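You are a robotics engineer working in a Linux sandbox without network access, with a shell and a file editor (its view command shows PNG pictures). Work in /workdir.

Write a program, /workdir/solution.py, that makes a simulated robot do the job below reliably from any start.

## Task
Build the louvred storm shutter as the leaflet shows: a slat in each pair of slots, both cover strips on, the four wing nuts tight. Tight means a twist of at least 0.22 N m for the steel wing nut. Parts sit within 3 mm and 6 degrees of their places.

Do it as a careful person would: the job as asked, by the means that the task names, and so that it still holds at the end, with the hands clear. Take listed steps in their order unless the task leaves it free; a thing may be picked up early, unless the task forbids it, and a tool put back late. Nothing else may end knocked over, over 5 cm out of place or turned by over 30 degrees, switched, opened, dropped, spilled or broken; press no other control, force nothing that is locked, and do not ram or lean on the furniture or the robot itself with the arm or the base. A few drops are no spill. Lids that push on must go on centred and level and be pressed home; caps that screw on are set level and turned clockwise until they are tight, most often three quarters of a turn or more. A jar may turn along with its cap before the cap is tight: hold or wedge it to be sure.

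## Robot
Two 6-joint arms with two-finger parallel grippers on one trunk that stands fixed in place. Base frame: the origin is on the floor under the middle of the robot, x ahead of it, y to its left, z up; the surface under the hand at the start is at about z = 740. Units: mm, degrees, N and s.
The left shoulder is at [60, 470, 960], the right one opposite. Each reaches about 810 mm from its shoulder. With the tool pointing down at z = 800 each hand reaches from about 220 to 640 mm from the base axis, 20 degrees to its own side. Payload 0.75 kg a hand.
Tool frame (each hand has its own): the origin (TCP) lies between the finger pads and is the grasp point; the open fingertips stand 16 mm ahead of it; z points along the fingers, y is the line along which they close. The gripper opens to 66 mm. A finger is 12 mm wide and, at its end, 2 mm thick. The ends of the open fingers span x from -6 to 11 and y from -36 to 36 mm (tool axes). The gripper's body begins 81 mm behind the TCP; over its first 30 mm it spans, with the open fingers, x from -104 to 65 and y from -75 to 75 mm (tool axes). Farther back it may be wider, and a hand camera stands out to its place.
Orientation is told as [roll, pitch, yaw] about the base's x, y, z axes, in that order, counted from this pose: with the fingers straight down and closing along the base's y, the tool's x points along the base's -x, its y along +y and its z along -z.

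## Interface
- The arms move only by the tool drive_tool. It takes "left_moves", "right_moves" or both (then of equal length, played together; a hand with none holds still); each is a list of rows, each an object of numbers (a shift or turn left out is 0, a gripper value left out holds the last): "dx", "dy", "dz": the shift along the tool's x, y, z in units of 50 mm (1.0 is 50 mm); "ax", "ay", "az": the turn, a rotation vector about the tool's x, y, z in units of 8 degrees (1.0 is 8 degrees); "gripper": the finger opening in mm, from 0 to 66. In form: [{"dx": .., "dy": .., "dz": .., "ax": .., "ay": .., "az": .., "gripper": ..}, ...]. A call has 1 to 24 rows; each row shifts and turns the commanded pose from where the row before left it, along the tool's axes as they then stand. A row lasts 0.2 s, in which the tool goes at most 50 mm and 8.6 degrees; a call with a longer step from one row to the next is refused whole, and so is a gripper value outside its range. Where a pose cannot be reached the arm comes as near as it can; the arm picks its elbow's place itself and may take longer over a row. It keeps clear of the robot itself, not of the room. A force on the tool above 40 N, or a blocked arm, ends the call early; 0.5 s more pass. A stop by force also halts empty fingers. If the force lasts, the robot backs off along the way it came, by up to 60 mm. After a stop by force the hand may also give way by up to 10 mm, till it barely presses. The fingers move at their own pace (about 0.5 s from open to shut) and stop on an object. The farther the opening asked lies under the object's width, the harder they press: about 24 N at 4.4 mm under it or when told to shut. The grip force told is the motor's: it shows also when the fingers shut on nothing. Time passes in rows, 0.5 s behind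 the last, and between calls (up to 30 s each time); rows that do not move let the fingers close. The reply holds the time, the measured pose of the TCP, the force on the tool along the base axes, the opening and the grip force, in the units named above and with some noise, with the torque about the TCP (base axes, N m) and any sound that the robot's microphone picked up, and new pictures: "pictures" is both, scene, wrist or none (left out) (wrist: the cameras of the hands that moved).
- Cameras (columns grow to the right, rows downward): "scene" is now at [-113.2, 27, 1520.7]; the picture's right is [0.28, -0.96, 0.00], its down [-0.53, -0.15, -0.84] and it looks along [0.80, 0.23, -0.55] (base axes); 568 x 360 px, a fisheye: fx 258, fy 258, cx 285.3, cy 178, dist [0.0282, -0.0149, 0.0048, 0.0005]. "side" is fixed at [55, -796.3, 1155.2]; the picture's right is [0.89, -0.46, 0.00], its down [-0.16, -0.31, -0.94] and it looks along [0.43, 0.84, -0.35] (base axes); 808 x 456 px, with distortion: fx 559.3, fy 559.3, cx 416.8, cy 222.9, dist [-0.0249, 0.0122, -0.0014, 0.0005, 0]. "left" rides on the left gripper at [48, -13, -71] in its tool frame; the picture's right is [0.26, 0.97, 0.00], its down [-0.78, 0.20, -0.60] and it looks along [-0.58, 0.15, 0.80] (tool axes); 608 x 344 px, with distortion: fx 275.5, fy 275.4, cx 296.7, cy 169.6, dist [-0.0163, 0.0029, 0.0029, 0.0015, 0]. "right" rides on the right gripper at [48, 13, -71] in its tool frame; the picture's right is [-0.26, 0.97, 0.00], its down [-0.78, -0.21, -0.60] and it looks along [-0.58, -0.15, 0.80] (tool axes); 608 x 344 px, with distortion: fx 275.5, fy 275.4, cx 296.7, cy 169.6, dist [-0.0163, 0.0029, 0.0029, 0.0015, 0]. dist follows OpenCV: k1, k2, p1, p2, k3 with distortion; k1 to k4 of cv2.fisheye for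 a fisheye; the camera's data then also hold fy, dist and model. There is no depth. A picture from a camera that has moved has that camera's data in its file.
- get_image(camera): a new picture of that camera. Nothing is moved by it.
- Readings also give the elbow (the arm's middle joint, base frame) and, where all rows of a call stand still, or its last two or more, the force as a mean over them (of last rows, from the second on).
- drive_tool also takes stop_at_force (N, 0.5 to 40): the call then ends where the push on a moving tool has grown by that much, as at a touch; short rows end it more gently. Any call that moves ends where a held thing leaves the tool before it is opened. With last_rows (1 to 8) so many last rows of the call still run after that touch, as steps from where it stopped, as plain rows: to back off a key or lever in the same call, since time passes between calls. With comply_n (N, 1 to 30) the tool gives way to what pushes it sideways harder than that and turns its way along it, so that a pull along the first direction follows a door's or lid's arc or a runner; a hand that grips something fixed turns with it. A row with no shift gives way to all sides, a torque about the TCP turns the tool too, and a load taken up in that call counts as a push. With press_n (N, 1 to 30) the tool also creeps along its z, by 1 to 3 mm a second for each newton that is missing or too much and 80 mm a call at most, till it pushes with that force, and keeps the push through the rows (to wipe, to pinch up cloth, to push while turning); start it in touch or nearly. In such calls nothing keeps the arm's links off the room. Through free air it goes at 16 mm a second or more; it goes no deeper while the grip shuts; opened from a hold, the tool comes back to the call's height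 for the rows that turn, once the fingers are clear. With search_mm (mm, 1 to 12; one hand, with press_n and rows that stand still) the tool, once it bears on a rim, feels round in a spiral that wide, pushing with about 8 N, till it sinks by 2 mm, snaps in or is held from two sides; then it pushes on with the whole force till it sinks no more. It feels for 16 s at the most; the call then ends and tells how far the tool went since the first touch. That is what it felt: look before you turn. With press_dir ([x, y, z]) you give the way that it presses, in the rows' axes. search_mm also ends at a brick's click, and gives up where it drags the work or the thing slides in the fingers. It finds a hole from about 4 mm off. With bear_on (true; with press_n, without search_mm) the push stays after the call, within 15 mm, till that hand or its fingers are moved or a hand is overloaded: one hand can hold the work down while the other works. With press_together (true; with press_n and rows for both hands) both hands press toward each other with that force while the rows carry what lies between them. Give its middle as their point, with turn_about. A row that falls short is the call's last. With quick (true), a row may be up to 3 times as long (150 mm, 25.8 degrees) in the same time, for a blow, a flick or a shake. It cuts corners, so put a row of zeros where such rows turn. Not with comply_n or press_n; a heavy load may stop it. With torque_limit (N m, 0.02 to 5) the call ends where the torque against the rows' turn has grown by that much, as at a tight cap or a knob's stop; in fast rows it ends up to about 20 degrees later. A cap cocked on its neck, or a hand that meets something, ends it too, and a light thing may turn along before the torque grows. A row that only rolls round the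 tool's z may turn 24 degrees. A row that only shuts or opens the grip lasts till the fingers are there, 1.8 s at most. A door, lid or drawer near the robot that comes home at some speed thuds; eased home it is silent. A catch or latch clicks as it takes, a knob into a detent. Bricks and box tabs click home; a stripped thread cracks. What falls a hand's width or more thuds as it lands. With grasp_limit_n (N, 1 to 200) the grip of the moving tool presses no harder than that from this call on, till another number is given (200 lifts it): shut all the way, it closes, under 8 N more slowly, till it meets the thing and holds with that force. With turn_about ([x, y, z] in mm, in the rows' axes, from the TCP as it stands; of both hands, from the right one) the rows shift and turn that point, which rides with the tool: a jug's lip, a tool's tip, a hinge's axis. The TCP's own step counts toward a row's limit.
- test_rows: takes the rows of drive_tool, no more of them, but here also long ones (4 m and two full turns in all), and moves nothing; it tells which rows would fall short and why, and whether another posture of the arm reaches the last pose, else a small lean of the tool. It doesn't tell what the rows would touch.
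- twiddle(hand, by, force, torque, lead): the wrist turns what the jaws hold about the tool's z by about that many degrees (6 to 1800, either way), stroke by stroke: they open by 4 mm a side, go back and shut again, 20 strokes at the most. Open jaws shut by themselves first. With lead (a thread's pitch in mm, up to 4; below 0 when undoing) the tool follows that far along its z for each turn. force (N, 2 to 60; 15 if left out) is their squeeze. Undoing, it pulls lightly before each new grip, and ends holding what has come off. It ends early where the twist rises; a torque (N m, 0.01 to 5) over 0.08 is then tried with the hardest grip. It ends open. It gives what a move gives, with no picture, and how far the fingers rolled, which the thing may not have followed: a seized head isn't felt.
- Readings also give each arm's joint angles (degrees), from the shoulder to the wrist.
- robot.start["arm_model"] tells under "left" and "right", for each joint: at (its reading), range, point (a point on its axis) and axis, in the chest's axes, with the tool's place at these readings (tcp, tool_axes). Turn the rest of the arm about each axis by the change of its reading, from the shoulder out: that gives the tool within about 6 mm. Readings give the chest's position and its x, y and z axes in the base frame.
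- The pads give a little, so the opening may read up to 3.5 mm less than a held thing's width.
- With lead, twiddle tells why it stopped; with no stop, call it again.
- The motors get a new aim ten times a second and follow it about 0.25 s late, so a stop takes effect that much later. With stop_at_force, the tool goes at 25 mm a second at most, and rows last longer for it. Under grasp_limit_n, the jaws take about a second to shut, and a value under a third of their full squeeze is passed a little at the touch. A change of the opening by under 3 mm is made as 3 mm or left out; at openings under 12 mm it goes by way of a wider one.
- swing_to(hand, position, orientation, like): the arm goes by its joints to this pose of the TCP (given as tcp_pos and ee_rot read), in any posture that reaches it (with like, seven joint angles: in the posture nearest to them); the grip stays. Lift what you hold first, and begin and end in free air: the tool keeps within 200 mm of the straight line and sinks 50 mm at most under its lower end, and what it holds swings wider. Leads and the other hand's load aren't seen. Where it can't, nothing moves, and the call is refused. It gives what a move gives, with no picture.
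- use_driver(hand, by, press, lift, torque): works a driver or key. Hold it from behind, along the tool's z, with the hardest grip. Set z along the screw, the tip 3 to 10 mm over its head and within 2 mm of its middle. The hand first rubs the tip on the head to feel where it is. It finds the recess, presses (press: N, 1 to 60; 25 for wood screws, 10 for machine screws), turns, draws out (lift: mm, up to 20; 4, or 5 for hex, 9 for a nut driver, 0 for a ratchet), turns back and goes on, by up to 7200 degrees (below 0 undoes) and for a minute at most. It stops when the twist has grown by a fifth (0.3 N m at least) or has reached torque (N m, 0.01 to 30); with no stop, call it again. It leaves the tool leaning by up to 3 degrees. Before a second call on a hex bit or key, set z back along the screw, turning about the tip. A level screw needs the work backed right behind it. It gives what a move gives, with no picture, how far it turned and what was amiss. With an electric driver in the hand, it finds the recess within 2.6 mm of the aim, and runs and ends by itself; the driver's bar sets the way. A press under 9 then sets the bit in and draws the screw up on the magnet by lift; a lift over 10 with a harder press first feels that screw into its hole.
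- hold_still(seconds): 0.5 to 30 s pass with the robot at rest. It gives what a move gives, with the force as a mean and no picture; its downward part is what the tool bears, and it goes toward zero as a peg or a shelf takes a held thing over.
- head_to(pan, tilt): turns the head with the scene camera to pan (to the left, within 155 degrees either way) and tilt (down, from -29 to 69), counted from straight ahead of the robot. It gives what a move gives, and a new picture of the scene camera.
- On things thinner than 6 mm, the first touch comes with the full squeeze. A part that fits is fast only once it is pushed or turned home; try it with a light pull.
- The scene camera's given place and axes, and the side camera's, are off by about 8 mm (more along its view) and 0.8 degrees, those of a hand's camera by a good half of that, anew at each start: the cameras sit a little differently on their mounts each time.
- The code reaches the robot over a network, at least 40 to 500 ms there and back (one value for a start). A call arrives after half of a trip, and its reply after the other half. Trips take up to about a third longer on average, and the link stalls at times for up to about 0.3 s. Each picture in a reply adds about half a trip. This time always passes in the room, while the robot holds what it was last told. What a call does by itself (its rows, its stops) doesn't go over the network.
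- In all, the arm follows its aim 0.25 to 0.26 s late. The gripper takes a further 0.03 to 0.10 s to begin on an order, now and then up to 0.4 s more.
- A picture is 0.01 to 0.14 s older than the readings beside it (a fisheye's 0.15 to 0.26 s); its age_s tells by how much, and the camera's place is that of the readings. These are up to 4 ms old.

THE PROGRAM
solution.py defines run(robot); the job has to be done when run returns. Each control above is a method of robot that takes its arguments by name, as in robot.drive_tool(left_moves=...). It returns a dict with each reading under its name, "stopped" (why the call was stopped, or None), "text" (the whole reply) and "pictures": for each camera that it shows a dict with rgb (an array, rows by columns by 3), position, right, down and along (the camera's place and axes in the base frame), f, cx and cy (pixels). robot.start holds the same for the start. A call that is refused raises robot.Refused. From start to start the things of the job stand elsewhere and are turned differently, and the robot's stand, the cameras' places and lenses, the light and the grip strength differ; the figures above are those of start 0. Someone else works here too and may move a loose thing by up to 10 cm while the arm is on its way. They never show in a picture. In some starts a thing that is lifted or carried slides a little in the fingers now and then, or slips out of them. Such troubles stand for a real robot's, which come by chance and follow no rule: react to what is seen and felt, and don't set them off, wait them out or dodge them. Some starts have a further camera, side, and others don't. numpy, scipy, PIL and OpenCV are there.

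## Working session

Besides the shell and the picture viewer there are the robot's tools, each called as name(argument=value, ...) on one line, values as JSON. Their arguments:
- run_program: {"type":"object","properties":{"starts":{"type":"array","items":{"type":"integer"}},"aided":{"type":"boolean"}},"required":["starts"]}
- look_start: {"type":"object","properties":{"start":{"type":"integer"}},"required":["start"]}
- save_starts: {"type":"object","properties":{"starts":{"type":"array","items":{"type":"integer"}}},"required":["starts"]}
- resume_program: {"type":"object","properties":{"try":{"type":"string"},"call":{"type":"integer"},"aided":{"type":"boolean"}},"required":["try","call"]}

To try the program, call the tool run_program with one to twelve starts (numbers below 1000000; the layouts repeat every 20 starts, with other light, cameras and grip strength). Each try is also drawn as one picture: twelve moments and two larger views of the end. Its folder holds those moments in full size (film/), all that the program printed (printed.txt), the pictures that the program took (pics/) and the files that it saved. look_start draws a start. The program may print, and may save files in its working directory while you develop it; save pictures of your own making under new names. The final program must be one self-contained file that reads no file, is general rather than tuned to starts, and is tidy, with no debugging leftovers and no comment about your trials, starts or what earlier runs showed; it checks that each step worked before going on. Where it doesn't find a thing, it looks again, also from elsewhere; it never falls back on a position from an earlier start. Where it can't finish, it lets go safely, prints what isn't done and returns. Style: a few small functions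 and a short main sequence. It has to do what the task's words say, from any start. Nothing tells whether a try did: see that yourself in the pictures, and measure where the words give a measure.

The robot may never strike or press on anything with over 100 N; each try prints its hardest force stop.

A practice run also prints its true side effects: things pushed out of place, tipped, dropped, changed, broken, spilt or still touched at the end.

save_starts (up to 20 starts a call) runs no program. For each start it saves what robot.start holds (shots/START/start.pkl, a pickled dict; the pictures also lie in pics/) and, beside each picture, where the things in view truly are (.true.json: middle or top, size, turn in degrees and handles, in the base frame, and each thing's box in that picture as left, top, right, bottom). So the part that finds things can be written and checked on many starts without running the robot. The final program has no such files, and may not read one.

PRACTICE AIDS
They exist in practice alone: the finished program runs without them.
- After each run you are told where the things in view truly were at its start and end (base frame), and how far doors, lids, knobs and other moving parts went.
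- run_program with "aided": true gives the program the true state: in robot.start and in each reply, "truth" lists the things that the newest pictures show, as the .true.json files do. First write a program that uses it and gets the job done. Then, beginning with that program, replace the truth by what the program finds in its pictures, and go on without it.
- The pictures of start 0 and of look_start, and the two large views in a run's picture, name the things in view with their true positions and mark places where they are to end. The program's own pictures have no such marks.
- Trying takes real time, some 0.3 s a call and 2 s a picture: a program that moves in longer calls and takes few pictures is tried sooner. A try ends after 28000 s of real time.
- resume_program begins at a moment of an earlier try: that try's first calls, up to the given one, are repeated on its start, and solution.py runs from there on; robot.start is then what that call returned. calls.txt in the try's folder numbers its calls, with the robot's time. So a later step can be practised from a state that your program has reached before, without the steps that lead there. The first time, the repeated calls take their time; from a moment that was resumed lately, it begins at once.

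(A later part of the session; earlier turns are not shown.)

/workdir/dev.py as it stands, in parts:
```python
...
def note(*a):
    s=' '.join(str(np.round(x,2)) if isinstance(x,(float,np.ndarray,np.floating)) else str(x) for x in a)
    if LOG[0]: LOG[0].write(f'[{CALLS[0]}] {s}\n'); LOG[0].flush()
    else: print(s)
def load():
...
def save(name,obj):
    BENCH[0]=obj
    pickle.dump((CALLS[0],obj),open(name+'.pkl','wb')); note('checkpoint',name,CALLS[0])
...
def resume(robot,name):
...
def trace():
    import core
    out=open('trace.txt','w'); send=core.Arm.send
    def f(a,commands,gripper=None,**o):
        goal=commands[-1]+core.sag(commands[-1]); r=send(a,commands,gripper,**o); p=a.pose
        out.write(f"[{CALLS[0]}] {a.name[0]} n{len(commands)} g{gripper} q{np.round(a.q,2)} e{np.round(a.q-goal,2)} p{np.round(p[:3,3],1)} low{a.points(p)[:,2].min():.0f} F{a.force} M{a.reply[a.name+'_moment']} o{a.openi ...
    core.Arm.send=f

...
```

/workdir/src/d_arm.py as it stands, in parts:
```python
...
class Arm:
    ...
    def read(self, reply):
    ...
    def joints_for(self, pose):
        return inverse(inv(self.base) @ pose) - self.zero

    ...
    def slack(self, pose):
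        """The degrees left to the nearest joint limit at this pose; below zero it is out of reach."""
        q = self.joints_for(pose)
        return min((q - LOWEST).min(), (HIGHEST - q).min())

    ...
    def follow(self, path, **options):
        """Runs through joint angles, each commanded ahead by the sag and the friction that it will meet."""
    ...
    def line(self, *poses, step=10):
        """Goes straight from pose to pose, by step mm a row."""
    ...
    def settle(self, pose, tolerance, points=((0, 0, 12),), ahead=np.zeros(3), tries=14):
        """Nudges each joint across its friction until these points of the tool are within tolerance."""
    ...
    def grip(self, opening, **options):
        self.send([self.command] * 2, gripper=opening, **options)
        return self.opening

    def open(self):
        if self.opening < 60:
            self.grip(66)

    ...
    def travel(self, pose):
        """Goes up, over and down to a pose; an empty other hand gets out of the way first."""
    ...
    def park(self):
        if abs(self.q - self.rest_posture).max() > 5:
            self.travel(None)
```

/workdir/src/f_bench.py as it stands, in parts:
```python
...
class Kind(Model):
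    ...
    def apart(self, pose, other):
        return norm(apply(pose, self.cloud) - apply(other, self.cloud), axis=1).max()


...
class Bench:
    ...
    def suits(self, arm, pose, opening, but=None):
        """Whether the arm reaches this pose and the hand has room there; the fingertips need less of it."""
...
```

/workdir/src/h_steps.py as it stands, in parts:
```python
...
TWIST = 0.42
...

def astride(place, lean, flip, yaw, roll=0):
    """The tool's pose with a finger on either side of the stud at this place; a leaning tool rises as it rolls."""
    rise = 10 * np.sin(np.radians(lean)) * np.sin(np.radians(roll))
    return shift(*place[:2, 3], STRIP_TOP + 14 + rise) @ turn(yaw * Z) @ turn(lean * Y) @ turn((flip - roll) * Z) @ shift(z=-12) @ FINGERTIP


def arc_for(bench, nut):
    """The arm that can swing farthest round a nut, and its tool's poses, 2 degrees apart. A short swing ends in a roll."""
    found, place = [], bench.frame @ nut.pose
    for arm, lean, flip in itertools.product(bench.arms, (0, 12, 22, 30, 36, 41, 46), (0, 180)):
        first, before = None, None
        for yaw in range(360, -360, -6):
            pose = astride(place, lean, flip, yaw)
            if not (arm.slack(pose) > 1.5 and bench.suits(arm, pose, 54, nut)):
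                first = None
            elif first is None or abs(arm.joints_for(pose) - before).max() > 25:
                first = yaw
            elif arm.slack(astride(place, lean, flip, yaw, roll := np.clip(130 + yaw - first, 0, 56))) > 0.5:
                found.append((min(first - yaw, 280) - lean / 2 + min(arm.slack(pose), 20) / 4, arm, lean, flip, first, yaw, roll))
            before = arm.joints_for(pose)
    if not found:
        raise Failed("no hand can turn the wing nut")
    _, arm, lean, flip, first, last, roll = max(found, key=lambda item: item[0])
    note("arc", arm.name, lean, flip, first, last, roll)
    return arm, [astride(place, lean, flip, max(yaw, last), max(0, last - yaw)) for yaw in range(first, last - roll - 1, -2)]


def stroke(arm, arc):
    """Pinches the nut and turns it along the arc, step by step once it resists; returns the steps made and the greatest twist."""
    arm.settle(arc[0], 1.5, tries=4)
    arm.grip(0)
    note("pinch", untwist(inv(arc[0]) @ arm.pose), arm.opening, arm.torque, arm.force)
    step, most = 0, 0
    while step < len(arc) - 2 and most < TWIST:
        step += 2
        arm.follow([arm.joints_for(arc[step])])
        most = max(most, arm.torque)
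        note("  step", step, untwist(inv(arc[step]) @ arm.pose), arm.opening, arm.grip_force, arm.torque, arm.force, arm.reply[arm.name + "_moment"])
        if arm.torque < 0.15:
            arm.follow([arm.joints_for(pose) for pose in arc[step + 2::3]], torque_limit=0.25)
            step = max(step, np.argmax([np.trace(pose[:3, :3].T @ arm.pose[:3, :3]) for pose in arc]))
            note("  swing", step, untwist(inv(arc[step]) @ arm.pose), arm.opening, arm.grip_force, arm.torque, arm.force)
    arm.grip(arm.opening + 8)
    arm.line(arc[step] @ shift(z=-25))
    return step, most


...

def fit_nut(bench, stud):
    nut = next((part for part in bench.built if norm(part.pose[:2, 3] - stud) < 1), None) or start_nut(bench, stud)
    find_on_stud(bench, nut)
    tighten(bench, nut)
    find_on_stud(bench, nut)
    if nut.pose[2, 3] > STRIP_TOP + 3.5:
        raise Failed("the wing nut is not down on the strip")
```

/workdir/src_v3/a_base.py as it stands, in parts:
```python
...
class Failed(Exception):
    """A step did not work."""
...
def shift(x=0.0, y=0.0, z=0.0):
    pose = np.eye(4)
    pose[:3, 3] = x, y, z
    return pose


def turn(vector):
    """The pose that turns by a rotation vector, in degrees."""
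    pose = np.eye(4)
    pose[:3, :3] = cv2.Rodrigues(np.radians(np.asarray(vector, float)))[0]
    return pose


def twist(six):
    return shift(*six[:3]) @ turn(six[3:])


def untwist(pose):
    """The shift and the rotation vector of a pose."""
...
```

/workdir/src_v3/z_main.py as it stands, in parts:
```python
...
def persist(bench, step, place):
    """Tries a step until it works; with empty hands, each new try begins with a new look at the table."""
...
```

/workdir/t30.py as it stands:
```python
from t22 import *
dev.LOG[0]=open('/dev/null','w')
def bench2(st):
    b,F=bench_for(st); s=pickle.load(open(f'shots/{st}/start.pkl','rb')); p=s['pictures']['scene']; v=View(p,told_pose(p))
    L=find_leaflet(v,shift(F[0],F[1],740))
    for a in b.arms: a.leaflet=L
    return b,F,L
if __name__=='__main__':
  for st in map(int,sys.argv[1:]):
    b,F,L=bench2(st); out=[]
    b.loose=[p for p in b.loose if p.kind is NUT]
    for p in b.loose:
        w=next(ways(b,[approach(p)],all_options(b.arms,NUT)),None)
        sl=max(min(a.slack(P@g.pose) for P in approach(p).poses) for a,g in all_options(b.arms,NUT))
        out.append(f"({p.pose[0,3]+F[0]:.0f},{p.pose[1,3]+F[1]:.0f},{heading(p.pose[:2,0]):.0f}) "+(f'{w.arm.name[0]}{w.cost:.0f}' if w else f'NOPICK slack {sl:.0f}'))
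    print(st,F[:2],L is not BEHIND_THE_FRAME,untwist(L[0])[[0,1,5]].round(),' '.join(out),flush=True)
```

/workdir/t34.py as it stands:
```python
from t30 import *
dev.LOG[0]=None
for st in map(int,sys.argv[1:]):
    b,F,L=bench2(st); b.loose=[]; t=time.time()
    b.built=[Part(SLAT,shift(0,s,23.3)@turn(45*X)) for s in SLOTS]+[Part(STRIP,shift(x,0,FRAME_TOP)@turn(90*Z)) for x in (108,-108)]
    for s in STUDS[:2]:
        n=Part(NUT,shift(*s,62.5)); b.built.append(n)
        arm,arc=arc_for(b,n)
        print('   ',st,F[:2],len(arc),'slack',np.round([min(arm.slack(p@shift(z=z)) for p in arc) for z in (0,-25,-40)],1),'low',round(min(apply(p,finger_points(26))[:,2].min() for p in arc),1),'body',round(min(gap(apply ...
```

resume_program(try="022_start2", call=281)

```text
start 2: the program ran to its end; ended at 790 s after 233 calls; force stops 0; side effects: sh nut2 is still touched; picture: runs/027_start2/film.png
truly, at the start (base frame, mm): white louvre slat middle [509.0, 407.0, 772.0], turned -101.0 degrees; white louvre slat middle [504.0, 380.0, 772.0], turned -101.0 degrees; white louvre slat middle [498.0, 354.0, 772.0], turned -101.0 degrees; white louvre slat middle [493.0, 327.0, 772.0], turned -101.0 degrees; white louvre slat middle [488.0, 301.0, 772.0], turned -101.0 degrees; white louvre slat middle [482.0, 274.0, 772.0], turned -101.0 degrees; white louvre slat middle [477.0, 248.0, 772.0], turned -101.0 degrees; white louvre slat middle [471.0, 222.0, 772.0], turned -101.0 degrees; yellow cover strip middle [535.0, -300.0, 746.0], turned 0.0 degrees; yellow cover strip middle [514.0, -362.0, 746.0], turned 2.0 degrees; steel wing nut middle [621.0, -447.0, 750.0], turned 29.0 degrees; steel wing nut middle [483.0, -260.0, 750.0],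 turned -178.0 degrees; steel wing nut middle [508.0, -580.0, 750.0], turned 113.0 degrees; steel wing nut middle [553.0, -462.0, 750.0], turned -67.0 degrees; wooden slat holder middle [490.0, 314.0, 751.0], turned -101.0 degrees; teal shutter frame middle [540.0, -50.0, 772.0], turned -90.0 degrees
truly, at the end (base frame, mm): white louvre slat middle [509.0, 407.0, 772.0], turned -101.0 degrees; white louvre slat middle [504.0, 380.0, 772.0], turned -101.0 degrees; white louvre slat middle [498.0, 354.0, 772.0], turned -101.0 degrees; white louvre slat middle [493.0, 327.0, 772.0], turned -101.0 degrees; white louvre slat middle [488.0, 301.0, 772.0], turned -101.0 degrees; white louvre slat middle [482.0, 274.0, 772.0], turned -101.0 degrees; white louvre slat middle [477.0, 248.0, 772.0], turned -101.0 degrees; white louvre slat middle [471.0, 222.0, 772.0], turned -101.0 degrees; yellow cover strip middle [649.0, -48.0, 790.0], turned 90.0 degrees; yellow cover strip middle [433.0, -49.0, 790.0], turned -90.0 degrees; steel wing nut middle [621.0, -447.0, 750.0], turned 29.0 degrees; steel wing nut middle [483.0, -260.0, 750.0], turned -178.0 degrees; steel wing nut middle [648.0, 71.0, 807.0], turned 43.0 degrees; steel wing nut middle [553.0, -462.0, 750.0], turned -67.0 degrees; teal shutter frame middle [540.0, -50.0, 772.0], turned -90.0 degrees; leaflet middle [872.0, 4.0, 873.0], turned -95.0 degrees
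EXCEPTION nut0
```

```bash
cd /workdir && cut -c1-180 runs/027_start2/log.txt | grep -v "^ " | head -120; tail -12 runs/027_start2/log.txt | cut -c1-200
```

```text
[281] resumed /workdir/runs/022_start2/strip1.pkl
[285] last look wing nut [ 0.54 -0.16  0.   -0.    0.    0.11] 69 1.0 1.0 grip [-17.   0.   3.   0.  -0. 180.] 0.38
[291] down [ 0.31 -0.32 -3.38 -0.1   0.05 -0.42] [-0.7  0.3  0.3]
[296] grip wing nut right [ 0.31  0.64  0.   -0.09  0.23 -0.13] 2.5 33.3 [-1.7  0.   1.7]
[306] hold wing nut right True [-0.75 -0.79 -0.56  0.15  0.32 -0.21] 83 0.92 0.95 other 83 0.92 83 0.9
[310] laid [-0.52  2.25  2.67  0.79 -0.02 -0.02] [-0.5 -0.7  0.5]
[316] last look wing nut [ 0.2   0.06  0.   -0.    0.    0.33] 68 0.74 0.84 grip [-14.43   0.     5.69   0.   -35.    -0.  ] 3.57
[319] down [-0.11  0.54 -1.64 -0.1   0.12  0.1 ] [ 0.3 -0.2  0.5]
[326] grip wing nut left [-0.88  0.5  -0.12 -0.06 -0.09  0.59] 2.5 32.7 [-0.6  0.6  0.2]
[340] hold wing nut left True [-0.   -0.21 -0.45  0.08 -0.09  0.04] 122 0.94 0.95 other 122 0.94 121 0.95
[341] frame [-0.29  0.16  0.37  0.03  0.    0.04] 231 0.4
[345] mouth None True [ 0.36 -0.43  0.23 -0.02 -0.01 -0.03]
[346] carry [ 1.25 -0.45  2.91 -0.15 -0.53 -0.1 ] [-3.   1.1  5.8]
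[347] carry [ 1.05 -0.06  2.91  0.06 -0.3  -0.13] [-3.4  1.2  4. ]
[348] carry [-1.43 -0.34 -6.6  -0.03  0.6  -0.13] [ 3.1 -2.4 -6.1]
[348] pull 0.39 62.93
[349] carry [-0.59 -0.04 -0.03 -0.07 -0.11 -0.15] [2.  0.  2.5]
[360] frame [-0.48 -0.56  0.54 -0.02 -0.   -0.01] 218 0.54
[360] on stud [-0.15 -0.15  0.05  0.11 -0.04 -0.7 ] 62.55 158 0.85 0.88
[360] arc left 46 180 174 120 56
[367] pinch [-0.72  0.85  0.38  0.02 -0.1   0.03] 15.2 0.03 [-1.4 -0.3  0.4]
[368]   step 2 [-0.25  0.19  0.7   0.03 -0.15 -0.34] 15.2 33.1 0.02 [ 3.1 -2.9 -1. ] [-0.02, 0.01, 0.02]
[369]   swing 55 [-4.68 -3.57  3.14  0.11 -0.56 -0.95] 16.2 32.8 0.03 [ 3.6 -3.4  0.2]
[374] pinch [-0.22  1.01  0.55  0.15  0.09 -0.05] 33.5 0.04 [-5.   1.5  3.6]
[375]   step 2 [-0.15  1.18  0.42  0.12 -0.16 -0.08] 33.5 33.1 0.05 [ 4.9 -4.3 -0.7] [0.04, -0.1, 0.05]
[376]   swing 55 [-1.84  1.78 -1.28 -0.18 -0.47 -0.27] 31.2 32.8 0.03 [ 3.3 -2.8  0.2]
[381] pinch [-0.42  1.38  0.61  0.16 -0.12 -0.12] 15.5 0.04 [-3.   2.1  3.3]
[382]   step 2 [-0.46  1.29  0.61  0.02  0.05 -0.28] 15.5 33.3 0.06 [ 4.1 -3.3  0.3] [0.06, -0.05, 0.06]
[383]   swing 55 [-5.65 -4.19  2.96  0.73 -0.79 -0.73] 15.5 32.9 0.06 [ 2.7 -2.5  0.2]
[388] pinch [ 0.47  1.2   0.3  -0.1   0.3  -0.12] 33.2 -0.02 [-6.   3.6  2.4]
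[389]   step 2 [ 0.54  1.25  0.32 -0.14  0.06 -0.15] 33.2 32.9 0.07 [ 1.4 -2.2  0.8] [0.07, -0.01, 0.07]
[390]   swing 55 [-0.97  1.53 -1.43 -0.18 -0.47 -0.27] 30.8 31.7 0.04 [ 3.1 -2.1  0.8]
[398] pinch [-0.29  0.14  0.64  0.16 -0.11  0.16] 15.5 0.03 [ 2.8 -1.6  0.1]
[399]   step 2 [-0.41  0.17  0.55  0.21 -0.05 -0.  ] 15.5 32.8 0.03 [ 5.1 -4.6 -1. ] [0.02, 0.02, 0.03]
[400]   swing 55 [-5.56 -4.33  3.11  0.72 -0.61 -0.94] 15.2 33.2 0.18 [-2.1  1.5  2.1]
[405] pinch [-0.2   1.23  0.82  0.13  0.09  0.02] 33.0 0.05 [-2.4  2.7  1.7]
[406]   step 2 [-0.73  1.02  1.03  0.14 -0.26 -0.14] 33.0 33.1 0.05 [ 4.2 -4.  -0.6] [0.1, 0.0, 0.05]
[407]   swing 55 [-1.11  1.48 -0.92 -0.07 -0.26 -0.68] 30.5 31.5 0.1 [ 1.9 -1.4  1.1]
[412] pinch [-0.73  0.62  0.93  0.19  0.19  0.16] 15.5 -0.07 [-4.6  3.4  2.1]
[413]   step 2 [-0.86  0.52  1.03  0.09 -0.25 -0.  ] 15.5 33.6 0.06 [ 3.8 -3.4 -1.2] [0.08, 0.02, 0.06]
[414]   swing 55 [-5.96 -4.88  3.17  0.89 -0.62 -0.47] 14.5 32.7 0.12 [-2.1  0.8  2.4]
[419] pinch [-0.4   1.56  1.    0.2   0.08  0.09] 32.8 0.03 [-3.1  2.   2.2]
[420]   step 2 [-0.8   1.59  1.26  0.06 -0.36 -0.21] 32.5 33.7 0.09 [ 4.9 -5.1 -0.6] [0.23, 0.04, 0.09]
[421]   swing 54 [-1.25 -4.81 -0.09  1.05 -0.55  0.65] 18.0 33.4 0.27 [-11.5   8.1   6.3]
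[428] pinch [-0.09  0.09  0.51  0.58 -0.34  0.29] 34.0 0.05 [ 5.9 -4.4 -0.5]
[429]   step 2 [-0.17  0.14  0.62 -0.01 -0.04 -0.21] 34.0 33.1 0.1 [ 2.3 -3.2  0.3] [-0.09, -0.13, 0.1]
[430]   swing 55 [-14.7   -6.86   5.36   0.84  -1.14  -0.46] 6.2 33.2 0.04 [ 2.1 -5.1  1. ]
[437] pinch [-0.35  0.4   0.53  0.26  0.08 -0.05] 15.2 0.07 [ 4.5 -3.9 -0.4]
[438]   step 2 [-0.4   0.51  0.55  0.09  0.25 -0.14] 15.2 33.4 0.05 [ 5.6 -4.9  0.2] [0.03, 0.02, 0.05]
[439] STOP drive_tool stopped in row 17 (left hand): the torque grew by the amount asked; the commanded pose is now the measured one
[439]   swing 47 [-0.05 -3.49 -0.45  0.79 -0.31  0.58] 17.5 33.1 -0.03 [-3.   2.1  3.6]
[440]   step 49 [-0.19 -3.49  0.2   0.87  0.13 -1.92] 17.5 33.0 0.18 [-17.   10.7   7.5] [-0.09, 0.46, 0.18]
[441]   step 51 [-0.42 -3.84  0.32  0.91 -0.18 -1.76] 17.8 33.2 0.22 [-11.2   8.8   6.8] [0.08, 0.61, 0.22]
[442]   step 53 [-0.39 -4.32  0.25  1.02 -0.29 -1.91] 18.0 32.9 0.31 [-16.9  11.9   8.3] [0.0, 0.64, 0.31]
[443]   step 55 [-0.89 -4.77  0.15  1.24 -0.38 -1.76] 18.0 32.9 0.31 [-18.6  14.6   9.2] [0.0, 0.61, 0.31]
[449] pinch [-0.16  0.34  0.38 -0.07  0.2  -0.18] 34.2 -0.09 [ 2.7 -3.3 -0.5]
[450]   step 2 [-0.13  0.43  0.44 -0.09 -0.04 -0.28] 34.2 33.3 0.05 [ 2.7 -3.  -0.6] [0.11, -0.09, 0.05]
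[451]   swing 55 [-15.01  -5.33   6.04   0.72  -0.93  -0.4 ] 6.2 33.2 0.05 [ 1.4 -3.3  1.5]
[456] pinch [-2.09  1.37  2.44 -0.33 -0.29 -0.57] 15.0 -0.03 [-1.6  1.7  6. ]
[457]   step 2 [-1.67  1.59  2.22 -0.25 -0.45 -0.67] 15.0 33.0 0.05 [ 8.1 -5.6 -1.1] [-0.02, -0.01, 0.05]
[458]   swing 54 [-8.   -4.84  3.03  0.63 -0.75  0.92] 9.0 32.7 0.1 [-0.7 -0.7  3.7]
[465] pinch [-0.71  0.78  0.95 -0.05 -0.1  -0.04] 15.2 0.06 [ 3.4 -2.5 -0.8]
[466]   step 2 [-0.7   0.86  1.04 -0.11 -0.04 -0.21] 15.2 33.3 0.08 [ 4.3 -4.   0.2] [0.07, -0.08, 0.08]
[467] STOP drive_tool stopped in row 17 (left hand): the torque grew by the amount asked; the commanded pose is now the measured one
[467]   swing 48 [-7.21 -4.3   0.09  0.87 -0.74 -0.58] 8.0 32.4 -0.01 [ 0.4 -1.8  1.9]
[468]   step 50 [-6.92 -3.93  0.68  0.74 -0.63 -0.83] 8.5 33.4 0.04 [-12.4   5.1   7.4] [-0.07, 0.57, 0.04]
[469]   swing 54 [-7.36 -3.59  0.92  0.9  -0.76  0.6 ] 10.0 33.2 0.15 [-3.2  1.2  5.1]
[478] pinch [-0.07  1.69  0.7  -0.06  0.19 -0.25] 33.0 0.07 [-0.4  2.   1.4]
[479]   step 2 [-0.22  1.64  0.96 -0.15  0.36 -0.28] 33.0 33.6 0.11 [ 0.8 -1.9  0.8] [-0.03, -0.03, 0.11]
[480]   swing 55 [-8.69 -2.82 -1.16  0.85 -0.84 -1.  ] 8.5 33.3 0.19 [-7.9  3.5  7.2]
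[488] pinch [-0.    1.49  0.65 -0.17  0.11  0.29] 33.5 0.03 [-4.6  4.   3.1]
[489]   step 2 [-0.1   1.58  0.73 -0.32 -0.02  0.06] 33.5 32.7 0.07 [ 1.8 -1.8  1.1] [0.15, -0.15, 0.07]
[490] STOP drive_tool stopped in row 16 (left hand): the torque grew by the amount asked; the commanded pose is now the measured one
[490]   swing 46 [-7.32 -3.76 -0.77  0.74 -0.95 -0.15] 6.2 32.8 0.0 [0.9 0.5 4. ]
[491]   step 48 [-7.13 -3.3  -0.52  0.7  -0.58 -1.18] 6.5 33.1 0.14 [-13.    5.5   8.9] [-0.08, 0.52, 0.14]
[492]   swing 52 [-7.53 -3.25 -0.51  0.96 -0.62  0.38] 7.8 32.9 0.25 [-8.8  3.1  6.5]
[493]   step 54 [-7.66 -2.87 -0.29  0.97 -0.63 -1.02] 8.2 32.9 0.28 [-18.5   9.2  12.1] [-0.01, 0.54, 0.28]
[502] pinch [ 0.31  1.48 -0.16  0.12  0.39  0.08] 34.2 0.08 [ 4.1 -0.8  0.1]
[503]   step 2 [ 0.28  1.45  0.05 -0.39  0.48 -0.42] 34.2 32.2 0.11 [ 3.3 -2.6  1.9] [-0.08, 0.03, 0.11]
[504] STOP drive_tool stopped in row 18 (left hand): the held thing left the tool; the commanded pose is now the measured one
[504]   swing 55 [-11.99   2.08  -2.07   0.54  -0.83  -0.51] 6.0 33.5 0.12 [-6.3  5.2  4.9]
[509] pinch [-0.65  0.94  0.9  -0.06 -0.41 -0.11] 34.8 0.03 [-2.7  1.7  3.1]
[510]   step 2 [-0.76  0.9   0.99 -0.24 -0.24 -0.41] 34.5 33.6 0.07 [ 4.2 -4.3 -0.4] [0.16, 0.02, 0.07]
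[511] STOP drive_tool stopped in row 16 (left hand): the held thing left the tool; the commanded pose is now the measured one
[511]   swing 46 [-13.98 -10.81   6.97   0.74  -0.66   0.75] 5.5 33.0 -0.07 [-0.2  0.8  1.4]
[512]   step 48 [-14.07 -10.69   6.61   1.18  -0.9    0.4 ] 5.2 32.9 -0.01 [ 2.3 -5.6 -3.3] [-0.08, 0.13, -0.01]
[513]   swing 53 [-15.69  -9.52   7.63   1.27  -1.1   -0.2 ] 5.2 32.6 0.08 [ 1.2 -3.  -1.3]
[514]   step 55 [-16.49  -8.87   8.     1.32  -1.09   0.08] 5.2 32.6 -0.04 [ 2.3 -5.6 -0.5] [0.06, 0.24, -0.04]
[514] Traceback (most recent call last):
ValueError: operands could not be broadcast together with shapes (0,) (6,) (6,) 

             ~~~~~~~^^^^^^^^^^^^^^^^^^^^^^^^^^^^^^^
    return _wrapfunc(a, 'clip', a_min, a_max, out=out, **kwargs)
    return _wrapit(obj, method, *args, **kwds)
    result = getattr(arr, method)(*args, **kwds)
    return um.clip(a, min, max, out=out, **kwargs)
           ~~~~~~~^^^^^^^^^^^^^^^^^^^^^^^^^^^^^^^^
ValueError: operands could not be broadcast together with shapes (0,) (6,) (6,) 
```

```bash
cd /workdir && export OMP_NUM_THREADS=1 OPENBLAS_NUM_THREADS=1 && python - <<'EOF'
s=open('src/h_steps.py').read()
i,j=s.index('def astride'),s.index('def fit_nut')
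new='''def arc_for(bench, nut):
    """The arm that can swing farthest round a nut with a finger on either side, and its tool's poses, 4 degrees apart."""
    found, middle = [], shift(*(bench.frame @ nut.pose)[:2, 3], STRIP_TOP + 14)
    for arm, lean, flip in itertools.product(bench.arms, (0, 12, 22, 30, 36, 41, 46), (0, 180)):
        circle = [middle @ turn(-yaw * Z) @ turn(lean * Y) @ turn(flip * Z) @ shift(z=-12) @ FINGERTIP for yaw in range(0, 360, 4)]
        usable, arc = [arm.slack(pose) > 1.5 and bench.suits(arm, pose, 54, nut) for pose in circle], []
        for pose, fits in zip(circle * 2, usable * 2):
            smooth = arc and abs(arm.joints_for(pose) - arm.joints_for(arc[-1])).max() < 20
            arc = [*arc[-69:], pose] if fits and smooth else [pose] * int(fits)
            if len(arc) > 8:
                found.append((4 * len(arc) - lean / 2 + min(arm.slack(arc[0]), arm.slack(pose), 20) / 8, arm, arc))
    if not found:
        raise Failed("no hand can turn the wing nut")
    return max(found, key=lambda item: item[0])[1:]


def stroke(arm, arc):
    """Pinches the nut and turns it along the arc, step by step once it resists; returns the last step and the greatest twist."""
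    arm.settle(arc[0], 1.5, tries=4)
    arm.grip(0)
    note("pinch", untwist(inv(arc[0]) @ arm.pose), arm.opening, arm.torque, arm.force)
    step, most = 0, 0
    while step < len(arc) - 1 and most < TWIST:
        step += 1
        arm.follow([arm.joints_for(arc[step])])
        most = max(most, arm.torque)
        note("  step", step, untwist(inv(arc[step]) @ arm.pose), arm.opening, arm.grip_force, arm.torque, arm.force, arm.reply[arm.name + "_moment"])
        if arm.torque < 0.15:
            arm.follow([arm.joints_for(pose) for pose in [*arc[step + 2:-1:2], arc[-1]]], torque_limit=0.25)
            step = max(step, np.argmax([np.trace(pose[:3, :3].T @ arm.pose[:3, :3]) for pose in arc]))
            note("  swing", step, untwist(inv(arc[step]) @ arm.pose), arm.opening, arm.grip_force, arm.torque, arm.force)
    arm.grip(54)
    return step, most


def tighten(bench, nut):
    """Turns a nut down, stroke by stroke, until it resists with the twist that is wanted."""
    arm, arc = arc_for(bench, nut)
    note("arc", arm.name, len(arc), arc[0][:3, 2])
    arm.grip(54)
    arm.travel(shift(z=30) @ arc[0])
    arm.settle(shift(z=30) @ arc[0], 2)
    arm.line(arc[0], step=5)
    for _ in range(20 + 800 // len(arc)):
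        step, most = stroke(arm, arc)
        if most >= TWIST:
            return arm.line(shift(z=30) @ arc[step])
        arm.follow([arm.joints_for(pose) for pose in [*arc[step:0:-2], arc[0]]])
    raise Failed("the wing nut does not get tight")


'''
open('src/h_steps.py','w').write(s[:i]+new+s[j:])
EOF
sed -i "s/^        print('   ',st.*/        print('   ',st,F[:2],arm.name,len(arc),arc[0][:3,2],'slack',np.round([min(arm.slack(shift(z=z)@p) for p in arc) for z in (0,30)],1),f'{time.time()-t:.0f}s',flush=True)/" t34.py
(python t34.py 0 1 2 3 6 > /tmp/a1.txt &  python t34.py 7 10 12 19 > /tmp/a2.txt; wait); cat /tmp/a1.txt /tmp/a2.txt | grep -v leaflet
```

```text
    0 [490.0, 100.0] left 70 [-0.  0. -1.] slack [4.3 0.4] 1s
    0 [490.0, 100.0] right 19 [ 0.17  0.7  -0.69] slack [2.6 5.4] 1s
    1 [440.0, 100.0] left 70 [-0.  0. -1.] slack [19.8 21.1] 2s
    1 [440.0, 100.0] right 27 [-0.07  0.65 -0.75] slack [2.  4.4] 2s
    2 [540.0, -50.0] left 16 [ 0.72 -0.05 -0.69] slack [2.6 5.3] 0s
    2 [540.0, -50.0] right 28 [ 0.11  0.65 -0.75] slack [2.1 4.5] 1s
    3 [440.0, 50.0] left 70 [-0.  0. -1.] slack [13.  14.8] 1s
    3 [440.0, 50.0] right 34 [-0.14  0.57 -0.81] slack [2.5 4.6] 2s
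    6 [490.0, -100.0] left 19 [ 0.72 -0.05 -0.69] slack [2.6 5.4] 0s
    6 [490.0, -100.0] right 70 [-0.  0. -1.] slack [4.3 0.4] 2s
    7 [440.0, -100.0] left 27 [ 0.65  0.09 -0.75] slack [2.  4.4] 1s
    7 [440.0, -100.0] right 70 [-0.  0. -1.] slack [19.8 22. ] 3s
    10 [490.0, 50.0] left 37 [ 0.27  0.26 -0.93] slack [ 2.3 -0.4] 1s
    10 [490.0, 50.0] right 25 [ 0.07  0.65 -0.75] slack [3.4 5.8] 1s
    12 [440.0, 0.0] left 43 [ 0.14  0.15 -0.98] slack [ 3.4 -0.9] 1s
    12 [440.0, 0.0] right 43 [-0.1   0.18 -0.98] slack [ 3.4 -0.9] 2s
    19 [540.0, 50.0] left 28 [ 0.58  0.31 -0.75] slack [2.1 4.5] 1s
    19 [540.0, 50.0] right 16 [ 0.32  0.65 -0.69] slack [2.6 5.3] 1s
```

```bash
cd /workdir && cat > solution.py <<'EOF'
import sys,pickle,traceback; sys.path.insert(0,'/workdir')
import dev; from dev import note,sketch
c=dev.load(); from core import *
def run(robot):
    name='prepare'
    try:
        robot,b,d=dev.resume(robot,'strip1'); dev.trace()
        for name,f,p in [(f'nut{i}',fit_nut,s) for i,s in enumerate(STUDS[:3])]:
            persist(b,f,p); dev.save(name,b)
        c.TWIST=1.6
        for nut in b.built[-3::2]:
            note('OVERTIGHTEN')
            arm,arc=arc_for(b,nut); arc=arc[:35]; arm.grip(54); arm.travel(shift(z=30)@arc[0]); arm.line(arc[0],step=5)
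            for _ in range(2):
                step,most=stroke(arm,arc); arm.follow([arm.joints_for(pose) for pose in [*arc[step:0:-2], arc[0]]])
        for a in b.arms: a.park()
        print('done')
    except Exception: note(traceback.format_exc()); print('EXCEPTION',name)
EOF
```

```text
(no output)
```

resume_program(try="022_start2", call=281)

```text
start 2: the program ran to its end; ended at 4207 s after 2677 calls; force stops 0; side effects: sh strip0 is still touched; picture: runs/028_start2/film.png
truly, at the start (base frame, mm): white louvre slat middle [509.0, 407.0, 772.0], turned -101.0 degrees; white louvre slat middle [504.0, 380.0, 772.0], turned -101.0 degrees; white louvre slat middle [498.0, 354.0, 772.0], turned -101.0 degrees; white louvre slat middle [493.0, 327.0, 772.0], turned -101.0 degrees; white louvre slat middle [488.0, 301.0, 772.0], turned -101.0 degrees; white louvre slat middle [482.0, 274.0, 772.0], turned -101.0 degrees; white louvre slat middle [477.0, 248.0, 772.0], turned -101.0 degrees; white louvre slat middle [471.0, 222.0, 772.0], turned -101.0 degrees; yellow cover strip middle [535.0, -300.0, 746.0], turned 0.0 degrees; yellow cover strip middle [514.0, -362.0, 746.0], turned 2.0 degrees; steel wing nut middle [621.0, -447.0, 750.0], turned 29.0 degrees; steel wing nut middle [483.0, -260.0, 750.0], turned -178.0 degrees; steel wing nut middle [508.0, -580.0, 750.0], turned 113.0 degrees; steel wing nut middle [553.0, -462.0, 750.0], turned -67.0 degrees; wooden slat holder middle [490.0, 314.0, 751.0], turned -101.0 degrees; teal shutter frame middle [540.0, -50.0, 772.0], turned -90.0 degrees
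truly, at the end (base frame, mm): white louvre slat middle [509.0, 407.0, 772.0], turned -101.0 degrees; white louvre slat middle [504.0, 380.0, 772.0], turned -101.0 degrees; white louvre slat middle [498.0, 354.0, 772.0], turned -101.0 degrees; white louvre slat middle [493.0, 327.0, 772.0], turned -101.0 degrees; white louvre slat middle [488.0, 301.0, 772.0], turned -101.0 degrees; white louvre slat middle [482.0, 274.0, 772.0], turned -101.0 degrees; white louvre slat middle [477.0, 248.0, 772.0], turned -101.0 degrees; white louvre slat middle [471.0, 222.0, 772.0], turned -101.0 degrees; yellow cover strip middle [649.0, -49.0, 790.0], turned 90.0 degrees; yellow cover strip middle [433.0, -50.0, 790.0], turned -90.0 degrees; steel wing nut middle [621.0, -447.0, 750.0], turned 29.0 degrees; steel wing nut middle [483.0, -260.0, 750.0], turned -178.0 degrees; steel wing nut middle [648.0, 70.0, 806.0], turned 121.0 degrees; steel wing nut middle [554.0, 42.0, 747.0], turned 148.0 degrees; teal shutter frame middle [540.0, -50.0, 772.0], turned -90.0 degrees; leaflet middle [872.0, 4.0, 873.0], turned -95.0 degrees
EXCEPTION nut0
```

```bash
cd /workdir && grep -v "step\|swing\|pinch" runs/028_start2/log.txt | cut -c1-190 | head -50; grep "pinch\|step\|swing" runs/028_start2/log.txt | awk -F'[][]' '{print $2,$3,$5}' | head -190 | paste - - - | cut -c1-200
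```

```text
[281] resumed /workdir/runs/022_start2/strip1.pkl
[285] last look wing nut [ 0.49 -0.16  0.   -0.   -0.   -0.14] 69 1.0 1.0 grip [-17.   0.   3.   0.  -0. 180.] 0.38
[292] down [ 0.76  0.91 -2.77 -0.28  0.03  0.12] [-1.   0.3  0.7]
[298] grip wing nut right [-0.05  0.45 -0.18 -0.17  0.12  0.32] 2.5 33.0 [-0.3  0.9  0.6]
[308] hold wing nut right True [-0.36  0.02  0.15  0.    0.33  0.18] 78 0.91 0.92 other 78 0.91 79 0.9
[317] laid [ 0.39 -1.18  0.12 -0.26 -0.13  0.  ] [-2.6 -2.1  4.1]
[323] last look wing nut [ 0.05  0.48 -0.   -0.    0.    0.06] 77 0.91 0.95 grip [-14.43   0.     5.69   0.   -35.    -0.  ] 3.58
[329] down [-0.08  0.88 -0.74 -0.12  0.13 -0.28] [-0.6  1.9  0.9]
[332] grip wing nut left [-0.28 -0.24 -0.39  0.21 -0.1  -0.76] 2.5 32.5 [ 2.  -2.5  0.5]
[346] hold wing nut left True [-0.38  0.7   0.03  0.21  0.31 -0.05] 127 0.92 0.94 other 127 0.92 127 0.92
[347] frame [-0.09  0.71  0.09  0.01 -0.   -0.04] 230 0.41
[357] mouth None True [ 0.55  0.04  0.61 -0.12 -0.1  -0.08]
[358] carry [ 0.51  1.28  3.19  0.07 -0.39  0.08] [-2.5  1.5  2.1]
[359] carry [ 0.58  0.78  2.64 -0.05 -0.25  0.33] [-3.   1.2  0.3]
[360] carry [-0.15  0.   -6.87  0.08  0.11  0.15] [ 7.4 -5.1 -6.4]
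[360] pull 0.13 62.75
[361] carry [ 0.63  0.4  -0.03  0.01 -0.28  0.42] [ 1.3 -0.9  3.7]
[372] frame [ 0.13  0.53  0.06  0.01 -0.01 -0.04] 238 0.41
[372] on stud [ 0.01 -0.   -0.04  0.44 -0.24 -0.07] 62.46 162 0.87 0.91
[372] arc left 16 [ 0.72 -0.05 -0.69]
[603] STOP drive_tool stopped in row 7 (left hand): the held thing left the tool; the commanded pose is now the measured one
[609] STOP drive_tool stopped in row 7 (left hand): the held thing left the tool; the commanded pose is now the measured one
[615] STOP drive_tool stopped in row 7 (left hand): the held thing left the tool; the commanded pose is now the measured one
[802] FAILED fit_nut (108, 120) the wing nut does not get tight
[873] frame [-0.18  0.01  0.51 -0.06 -0.    0.16] 254 0.5
[873] on stud [ -0.61   0.72  -1.51  -0.14   0.63 173.99] 60.96 105 0.53 0.62
[877] frame [ 0.06  0.23 -0.   -0.   -0.    0.16] 108 0.54
[877] on stud [-0.68 -0.23 -0.41  0.02 -0.28  1.06] 62.05 101 0.57 0.57
[881] frame [ 0.01 -0.23  0.07  0.01  0.    0.23] 87 0.58
[881] on stud [-0.43 -0.04 -0.66 -0.17 -0.11  0.89] 61.8 98 0.47 0.55
[881] FAILED fit_nut (108, 120) the wing nut is not on its stud
[947] last look wing nut [ 0.35  0.06  0.   -0.   -0.   -0.75] 68 0.86 0.93 grip [-17.   0.   3.   0.  -0. 180.] 0.46
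[951] down [ 1.3  -1.65 -3.71  0.43  0.32  0.06] [-0.2  0.3  0.3]
[956] grip wing nut right [ 0.55 -0.55 -0.24 -0.16  0.01  0.06] 2.5 32.7 [ 1.7 -1.3 -0.3]
[966] hold wing nut right True [ 0.03 -0.17 -0.06  0.02  0.31  0.05] 102 0.94 0.95 other 102 0.94 94 0.91
[970] laid [0.32 0.22 0.33 0.08 0.16 0.06] [-1.9 -1.   4.1]
[976] last look wing nut [-0.51  0.13  0.   -0.   -0.    0.  ] 66 0.86 0.93 grip [-14.43   0.     5.69   0.   -35.    -0.  ] 3.59
[980] down [-3.93 -2.15 -1.88  0.25 -0.5  -0.53] [ 0.1 -0.4  1.2]
[983] grip wing nut left [-0.55 -0.07  0.02 -0.04  0.12 -0.3 ] 2.5 32.7 [ 2.4 -4.   0.2]
[995] hold wing nut left True [ 0.35  0.04  0.33 -0.22 -0.26 -0.2 ] 125 0.95 0.98 other 125 0.95 124 0.96
[997] frame [-0.24  0.39  0.09  0.01 -0.    0.22] 210 0.56
[1012] mouth None False [ 0.59 -0.91  0.72 -0.31 -0.21 -0.02]
[1013] carry [ 1.15 -0.51  5.2  -0.21 -0.5   0.06] [-7.1  2.7  9.1]
[1014] carry [ 0.86 -3.87  4.13 -0.31 -0.57 -0.06] [-10.3   4.4   6.4]
[1015] carry [-1.57  0.67 -4.63 -0.03  0.48 -0.33] [ 1.3 -1.5 -1.3]
[1015] pull 2.35 64.24
[1016] carry [-0.34 -0.11  0.11 -0.08 -0.    0.05] [-1.3 -0.7  2. ]
[1028] frame [ 0.15 -0.27  0.58 -0.02 -0.   -0.04] 296 0.36
[1028] on stud [ 0.24  0.68 -2.42 -0.24  0.23 -3.42] 60.08 128 0.7 0.72
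[1028] arc left 16 [ 0.72 -0.05 -0.69]
383  pinch   15.2 0.02 	384    step 1   15.2 32.7 0.03 	385    swing 15   15.2 33.0 0.04 
391  pinch   33.5 0.0 	392    step 1   33.5 33.0 0.08 	393    swing 15   32.2 28.2 0.03 
397  pinch   15.5 -0.04 	398    step 1   15.5 33.0 0.07 	399    swing 15   15.5 33.2 0.04 
403  pinch   15.5 -0.03 	404    step 1   15.5 32.9 0.02 	405    swing 15   15.2 32.5 0.03 
409  pinch   33.5 -0.04 	410    step 1   33.5 32.5 0.06 	411    swing 15   33.2 32.1 0.04 
415  pinch   15.5 0.04 	416    step 1   15.5 33.3 0.11 	417    swing 15   15.2 33.4 0.02 
421  pinch   15.5 -0.02 	422    step 1   15.5 32.6 0.06 	423    swing 15   15.2 32.9 0.05 
427  pinch   33.8 -0.01 	428    step 1   33.8 32.7 0.05 	429    swing 15   33.2 31.9 0.01 
435  pinch   15.5 0.06 	436    step 1   15.5 33.1 0.09 	437    swing 15   15.2 33.2 0.08 
441  pinch   15.5 -0.05 	442    step 1   15.5 32.7 0.06 	443    swing 15   15.2 33.2 0.05 
448  pinch   34.0 -0.04 	449    step 1   34.0 33.0 0.06 	450    swing 15   33.8 32.2 0.07 
456  pinch   15.2 0.0 	457    step 1   15.2 33.1 0.05 	458    swing 15   15.2 32.9 0.04 
462  pinch   15.5 -0.03 	463    step 1   15.5 32.9 0.06 	464    swing 15   15.2 32.5 0.07 
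468  pinch   34.0 -0.01 	469    step 1   34.0 33.6 0.12 	470    swing 15   33.5 33.0 0.03 
473  pinch   15.5 0.02 	474    step 1   15.5 33.7 0.07 	475    swing 15   15.2 33.1 0.04 
479  pinch   15.2 -0.06 	480    step 1   15.2 33.1 0.08 	481    swing 15   15.2 32.9 0.06 
485  pinch   34.0 0.03 	486    step 1   34.0 33.3 0.06 	487    swing 15   33.8 32.3 0.08 
491  pinch   15.2 0.03 	492    step 1   15.2 32.6 0.05 	493    swing 15   15.2 33.0 0.03 
497  pinch   15.5 -0.01 	498    step 1   15.2 33.1 0.08 	499    swing 15   15.2 33.0 0.01 
503  pinch   34.2 0.03 	504    step 1   34.2 33.3 0.1 	505    swing 15   34.0 33.1 0.03 
509  pinch   15.2 0.07 	510    step 1   15.2 32.8 0.07 	511    swing 15   15.2 33.1 0.04 
515  pinch   15.2 0.01 	516    step 1   15.2 32.7 0.07 	517    swing 15   15.2 32.8 0.07 
521  pinch   34.2 0.06 	522    step 1   34.2 32.7 0.03 	523    swing 15   34.0 32.7 0.03 
527  pinch   15.2 -0.04 	528    step 1   15.2 33.0 0.07 	529    swing 15   15.0 33.3 0.04 
535  pinch   15.2 0.0 	536    step 1   15.2 32.6 0.02 	537    swing 15   15.2 32.9 -0.02 
543  pinch   34.5 -0.01 	544    step 1   34.5 32.5 0.05 	545    swing 15   34.5 32.5 0.06 
548  pinch   15.0 0.0 	549    step 1   15.0 33.5 0.01 	550    swing 15   14.5 33.4 0.03 
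553  pinch   14.5 -0.08 	554    step 1   14.2 33.2 0.03 	555    swing 15   13.5 32.9 0.05 
560  pinch   33.5 -0.03 	561    step 1   31.0 32.7 0.06 	562    swing 15   2.5 31.5 0.01 
565  pinch   15.2 0.03 	566    step 1   15.2 33.1 0.09 	567    swing 15   15.0 32.8 0.07 
570  pinch   34.8 -0.03 	571    step 1   34.8 32.6 0.06 	572    swing 15   34.0 33.0 0.03 
576  pinch   14.8 0.06 	577    step 1   14.8 29.8 0.07 	578    swing 15   14.2 28.1 0.06 
581  pinch   15.2 0.06 	582    step 1   15.2 32.9 0.1 	583    swing 15   14.8 33.4 0.05 
586  pinch   34.8 -0.05 	587    step 1   34.5 32.6 0.08 	588    swing 15   34.5 32.5 0.04 
591  pinch   14.0 0.07 	592    step 1   14.0 33.3 0.06 	593    swing 15   13.5 32.9 0.06 
596  pinch   15.0 0.01 	597    step 1   14.8 32.9 0.08 	598    swing 15   14.0 32.0 0.02 
601  pinch   34.8 -0.03 	602    step 1   33.8 29.4 0.04 	603    swing 15   13.5 32.8 0.04 
607  pinch   34.5 -0.05 	608    step 1   34.0 31.3 0.08 	609    swing 15   13.8 33.0 0.09 
613  pinch   34.0 -0.03 	614    step 1   33.5 29.7 0.12 	615    swing 15   12.0 33.1 -0.1 
618  pinch   15.0 -0.01 	619    step 1   15.0 33.0 0.05 	620    swing 15   15.0 33.0 0.06 
624  pinch   34.5 -0.06 	625    step 1   34.5 33.0 0.07 	626    swing 15   33.8 33.5 0.06 
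630  pinch   14.8 0.01 	631    step 1   14.5 28.9 0.07 	632    swing 15   14.2 27.8 0.06 
636  pinch   15.0 -0.02 	637    step 1   15.0 32.8 0.07 	638    swing 15   12.8 33.0 -0.02 
642  pinch   15.0 0.04 	643    step 1   15.0 33.0 0.09 	644    swing 15   12.8 28.5 0.02 
648  pinch   15.0 0.01 	649    step 1   15.0 33.0 0.11 	650    swing 15   12.5 32.9 0.03 
653  pinch   15.0 0.01 	654    step 1   15.0 32.7 0.02 	655    swing 15   12.8 26.8 0.0 
659  pinch   15.0 0.03 	660    step 1   15.0 32.7 0.04 	661    swing 15   12.5 28.1 0.04 
665  pinch   15.0 0.0 	666    step 1   15.0 33.4 0.07 	667    swing 15   12.5 32.6 0.03 
671  pinch   15.0 0.06 	672    step 1   15.0 32.8 0.09 	673    swing 15   12.5 32.9 -0.04 
677  pinch   14.8 -0.06 	678    step 1   14.5 30.4 0.07 	679    swing 15   12.5 22.7 0.07 
683  pinch   15.0 0.0 	684    step 1   15.0 32.8 0.06 	685    swing 15   12.5 32.5 0.03 
689  pinch   15.0 -0.07 	690    step 1   15.0 32.9 0.1 	691    swing 15   12.5 26.6 0.0 
694  pinch   15.2 -0.04 	695    step 1   15.0 33.0 0.05 	696    swing 15   13.8 33.3 0.03 
700  pinch   15.0 -0.03 	701    step 1   15.0 33.3 0.08 	702    swing 15   12.5 32.4 0.04 
706  pinch   15.0 -0.08 	707    step 1   15.0 33.2 0.04 	708    swing 15   12.5 32.9 0.03 
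712  pinch   14.8 -0.07 	713    step 1   14.8 29.8 0.05 	714    swing 15   12.2 21.0 0.08 
718  pinch   13.8 -0.04 	719    step 1   13.5 32.9 0.05 	720    swing 15   2.5 33.3 0.19 
724  pinch   14.5 -0.04 	725    step 1   14.5 33.1 0.07 	726    swing 15   2.5 33.4 0.21 
731  pinch   14.8 -0.01 	732    step 1   14.8 29.9 0.06 	733    swing 15   12.2 21.3 0.07 
739  pinch   15.0 0.0 	740    step 1   15.0 33.5 0.09 	741    swing 15   12.2 33.1 0.03 
746  pinch   15.0 -0.01 	747    step 1   15.0 29.5 0.08 	748    swing 15   12.2 20.4 0.07 
754  pinch   15.0 0.0 	755    step 1   15.0 33.3 0.06 	756    swing 15   12.2 32.7 0.01 
760  pinch   13.8 -0.03 	761    step 1   13.5 32.7 0.07 	762    swing 15   2.5 33.0 0.2 
766  pinch   14.8 0.04 		
```

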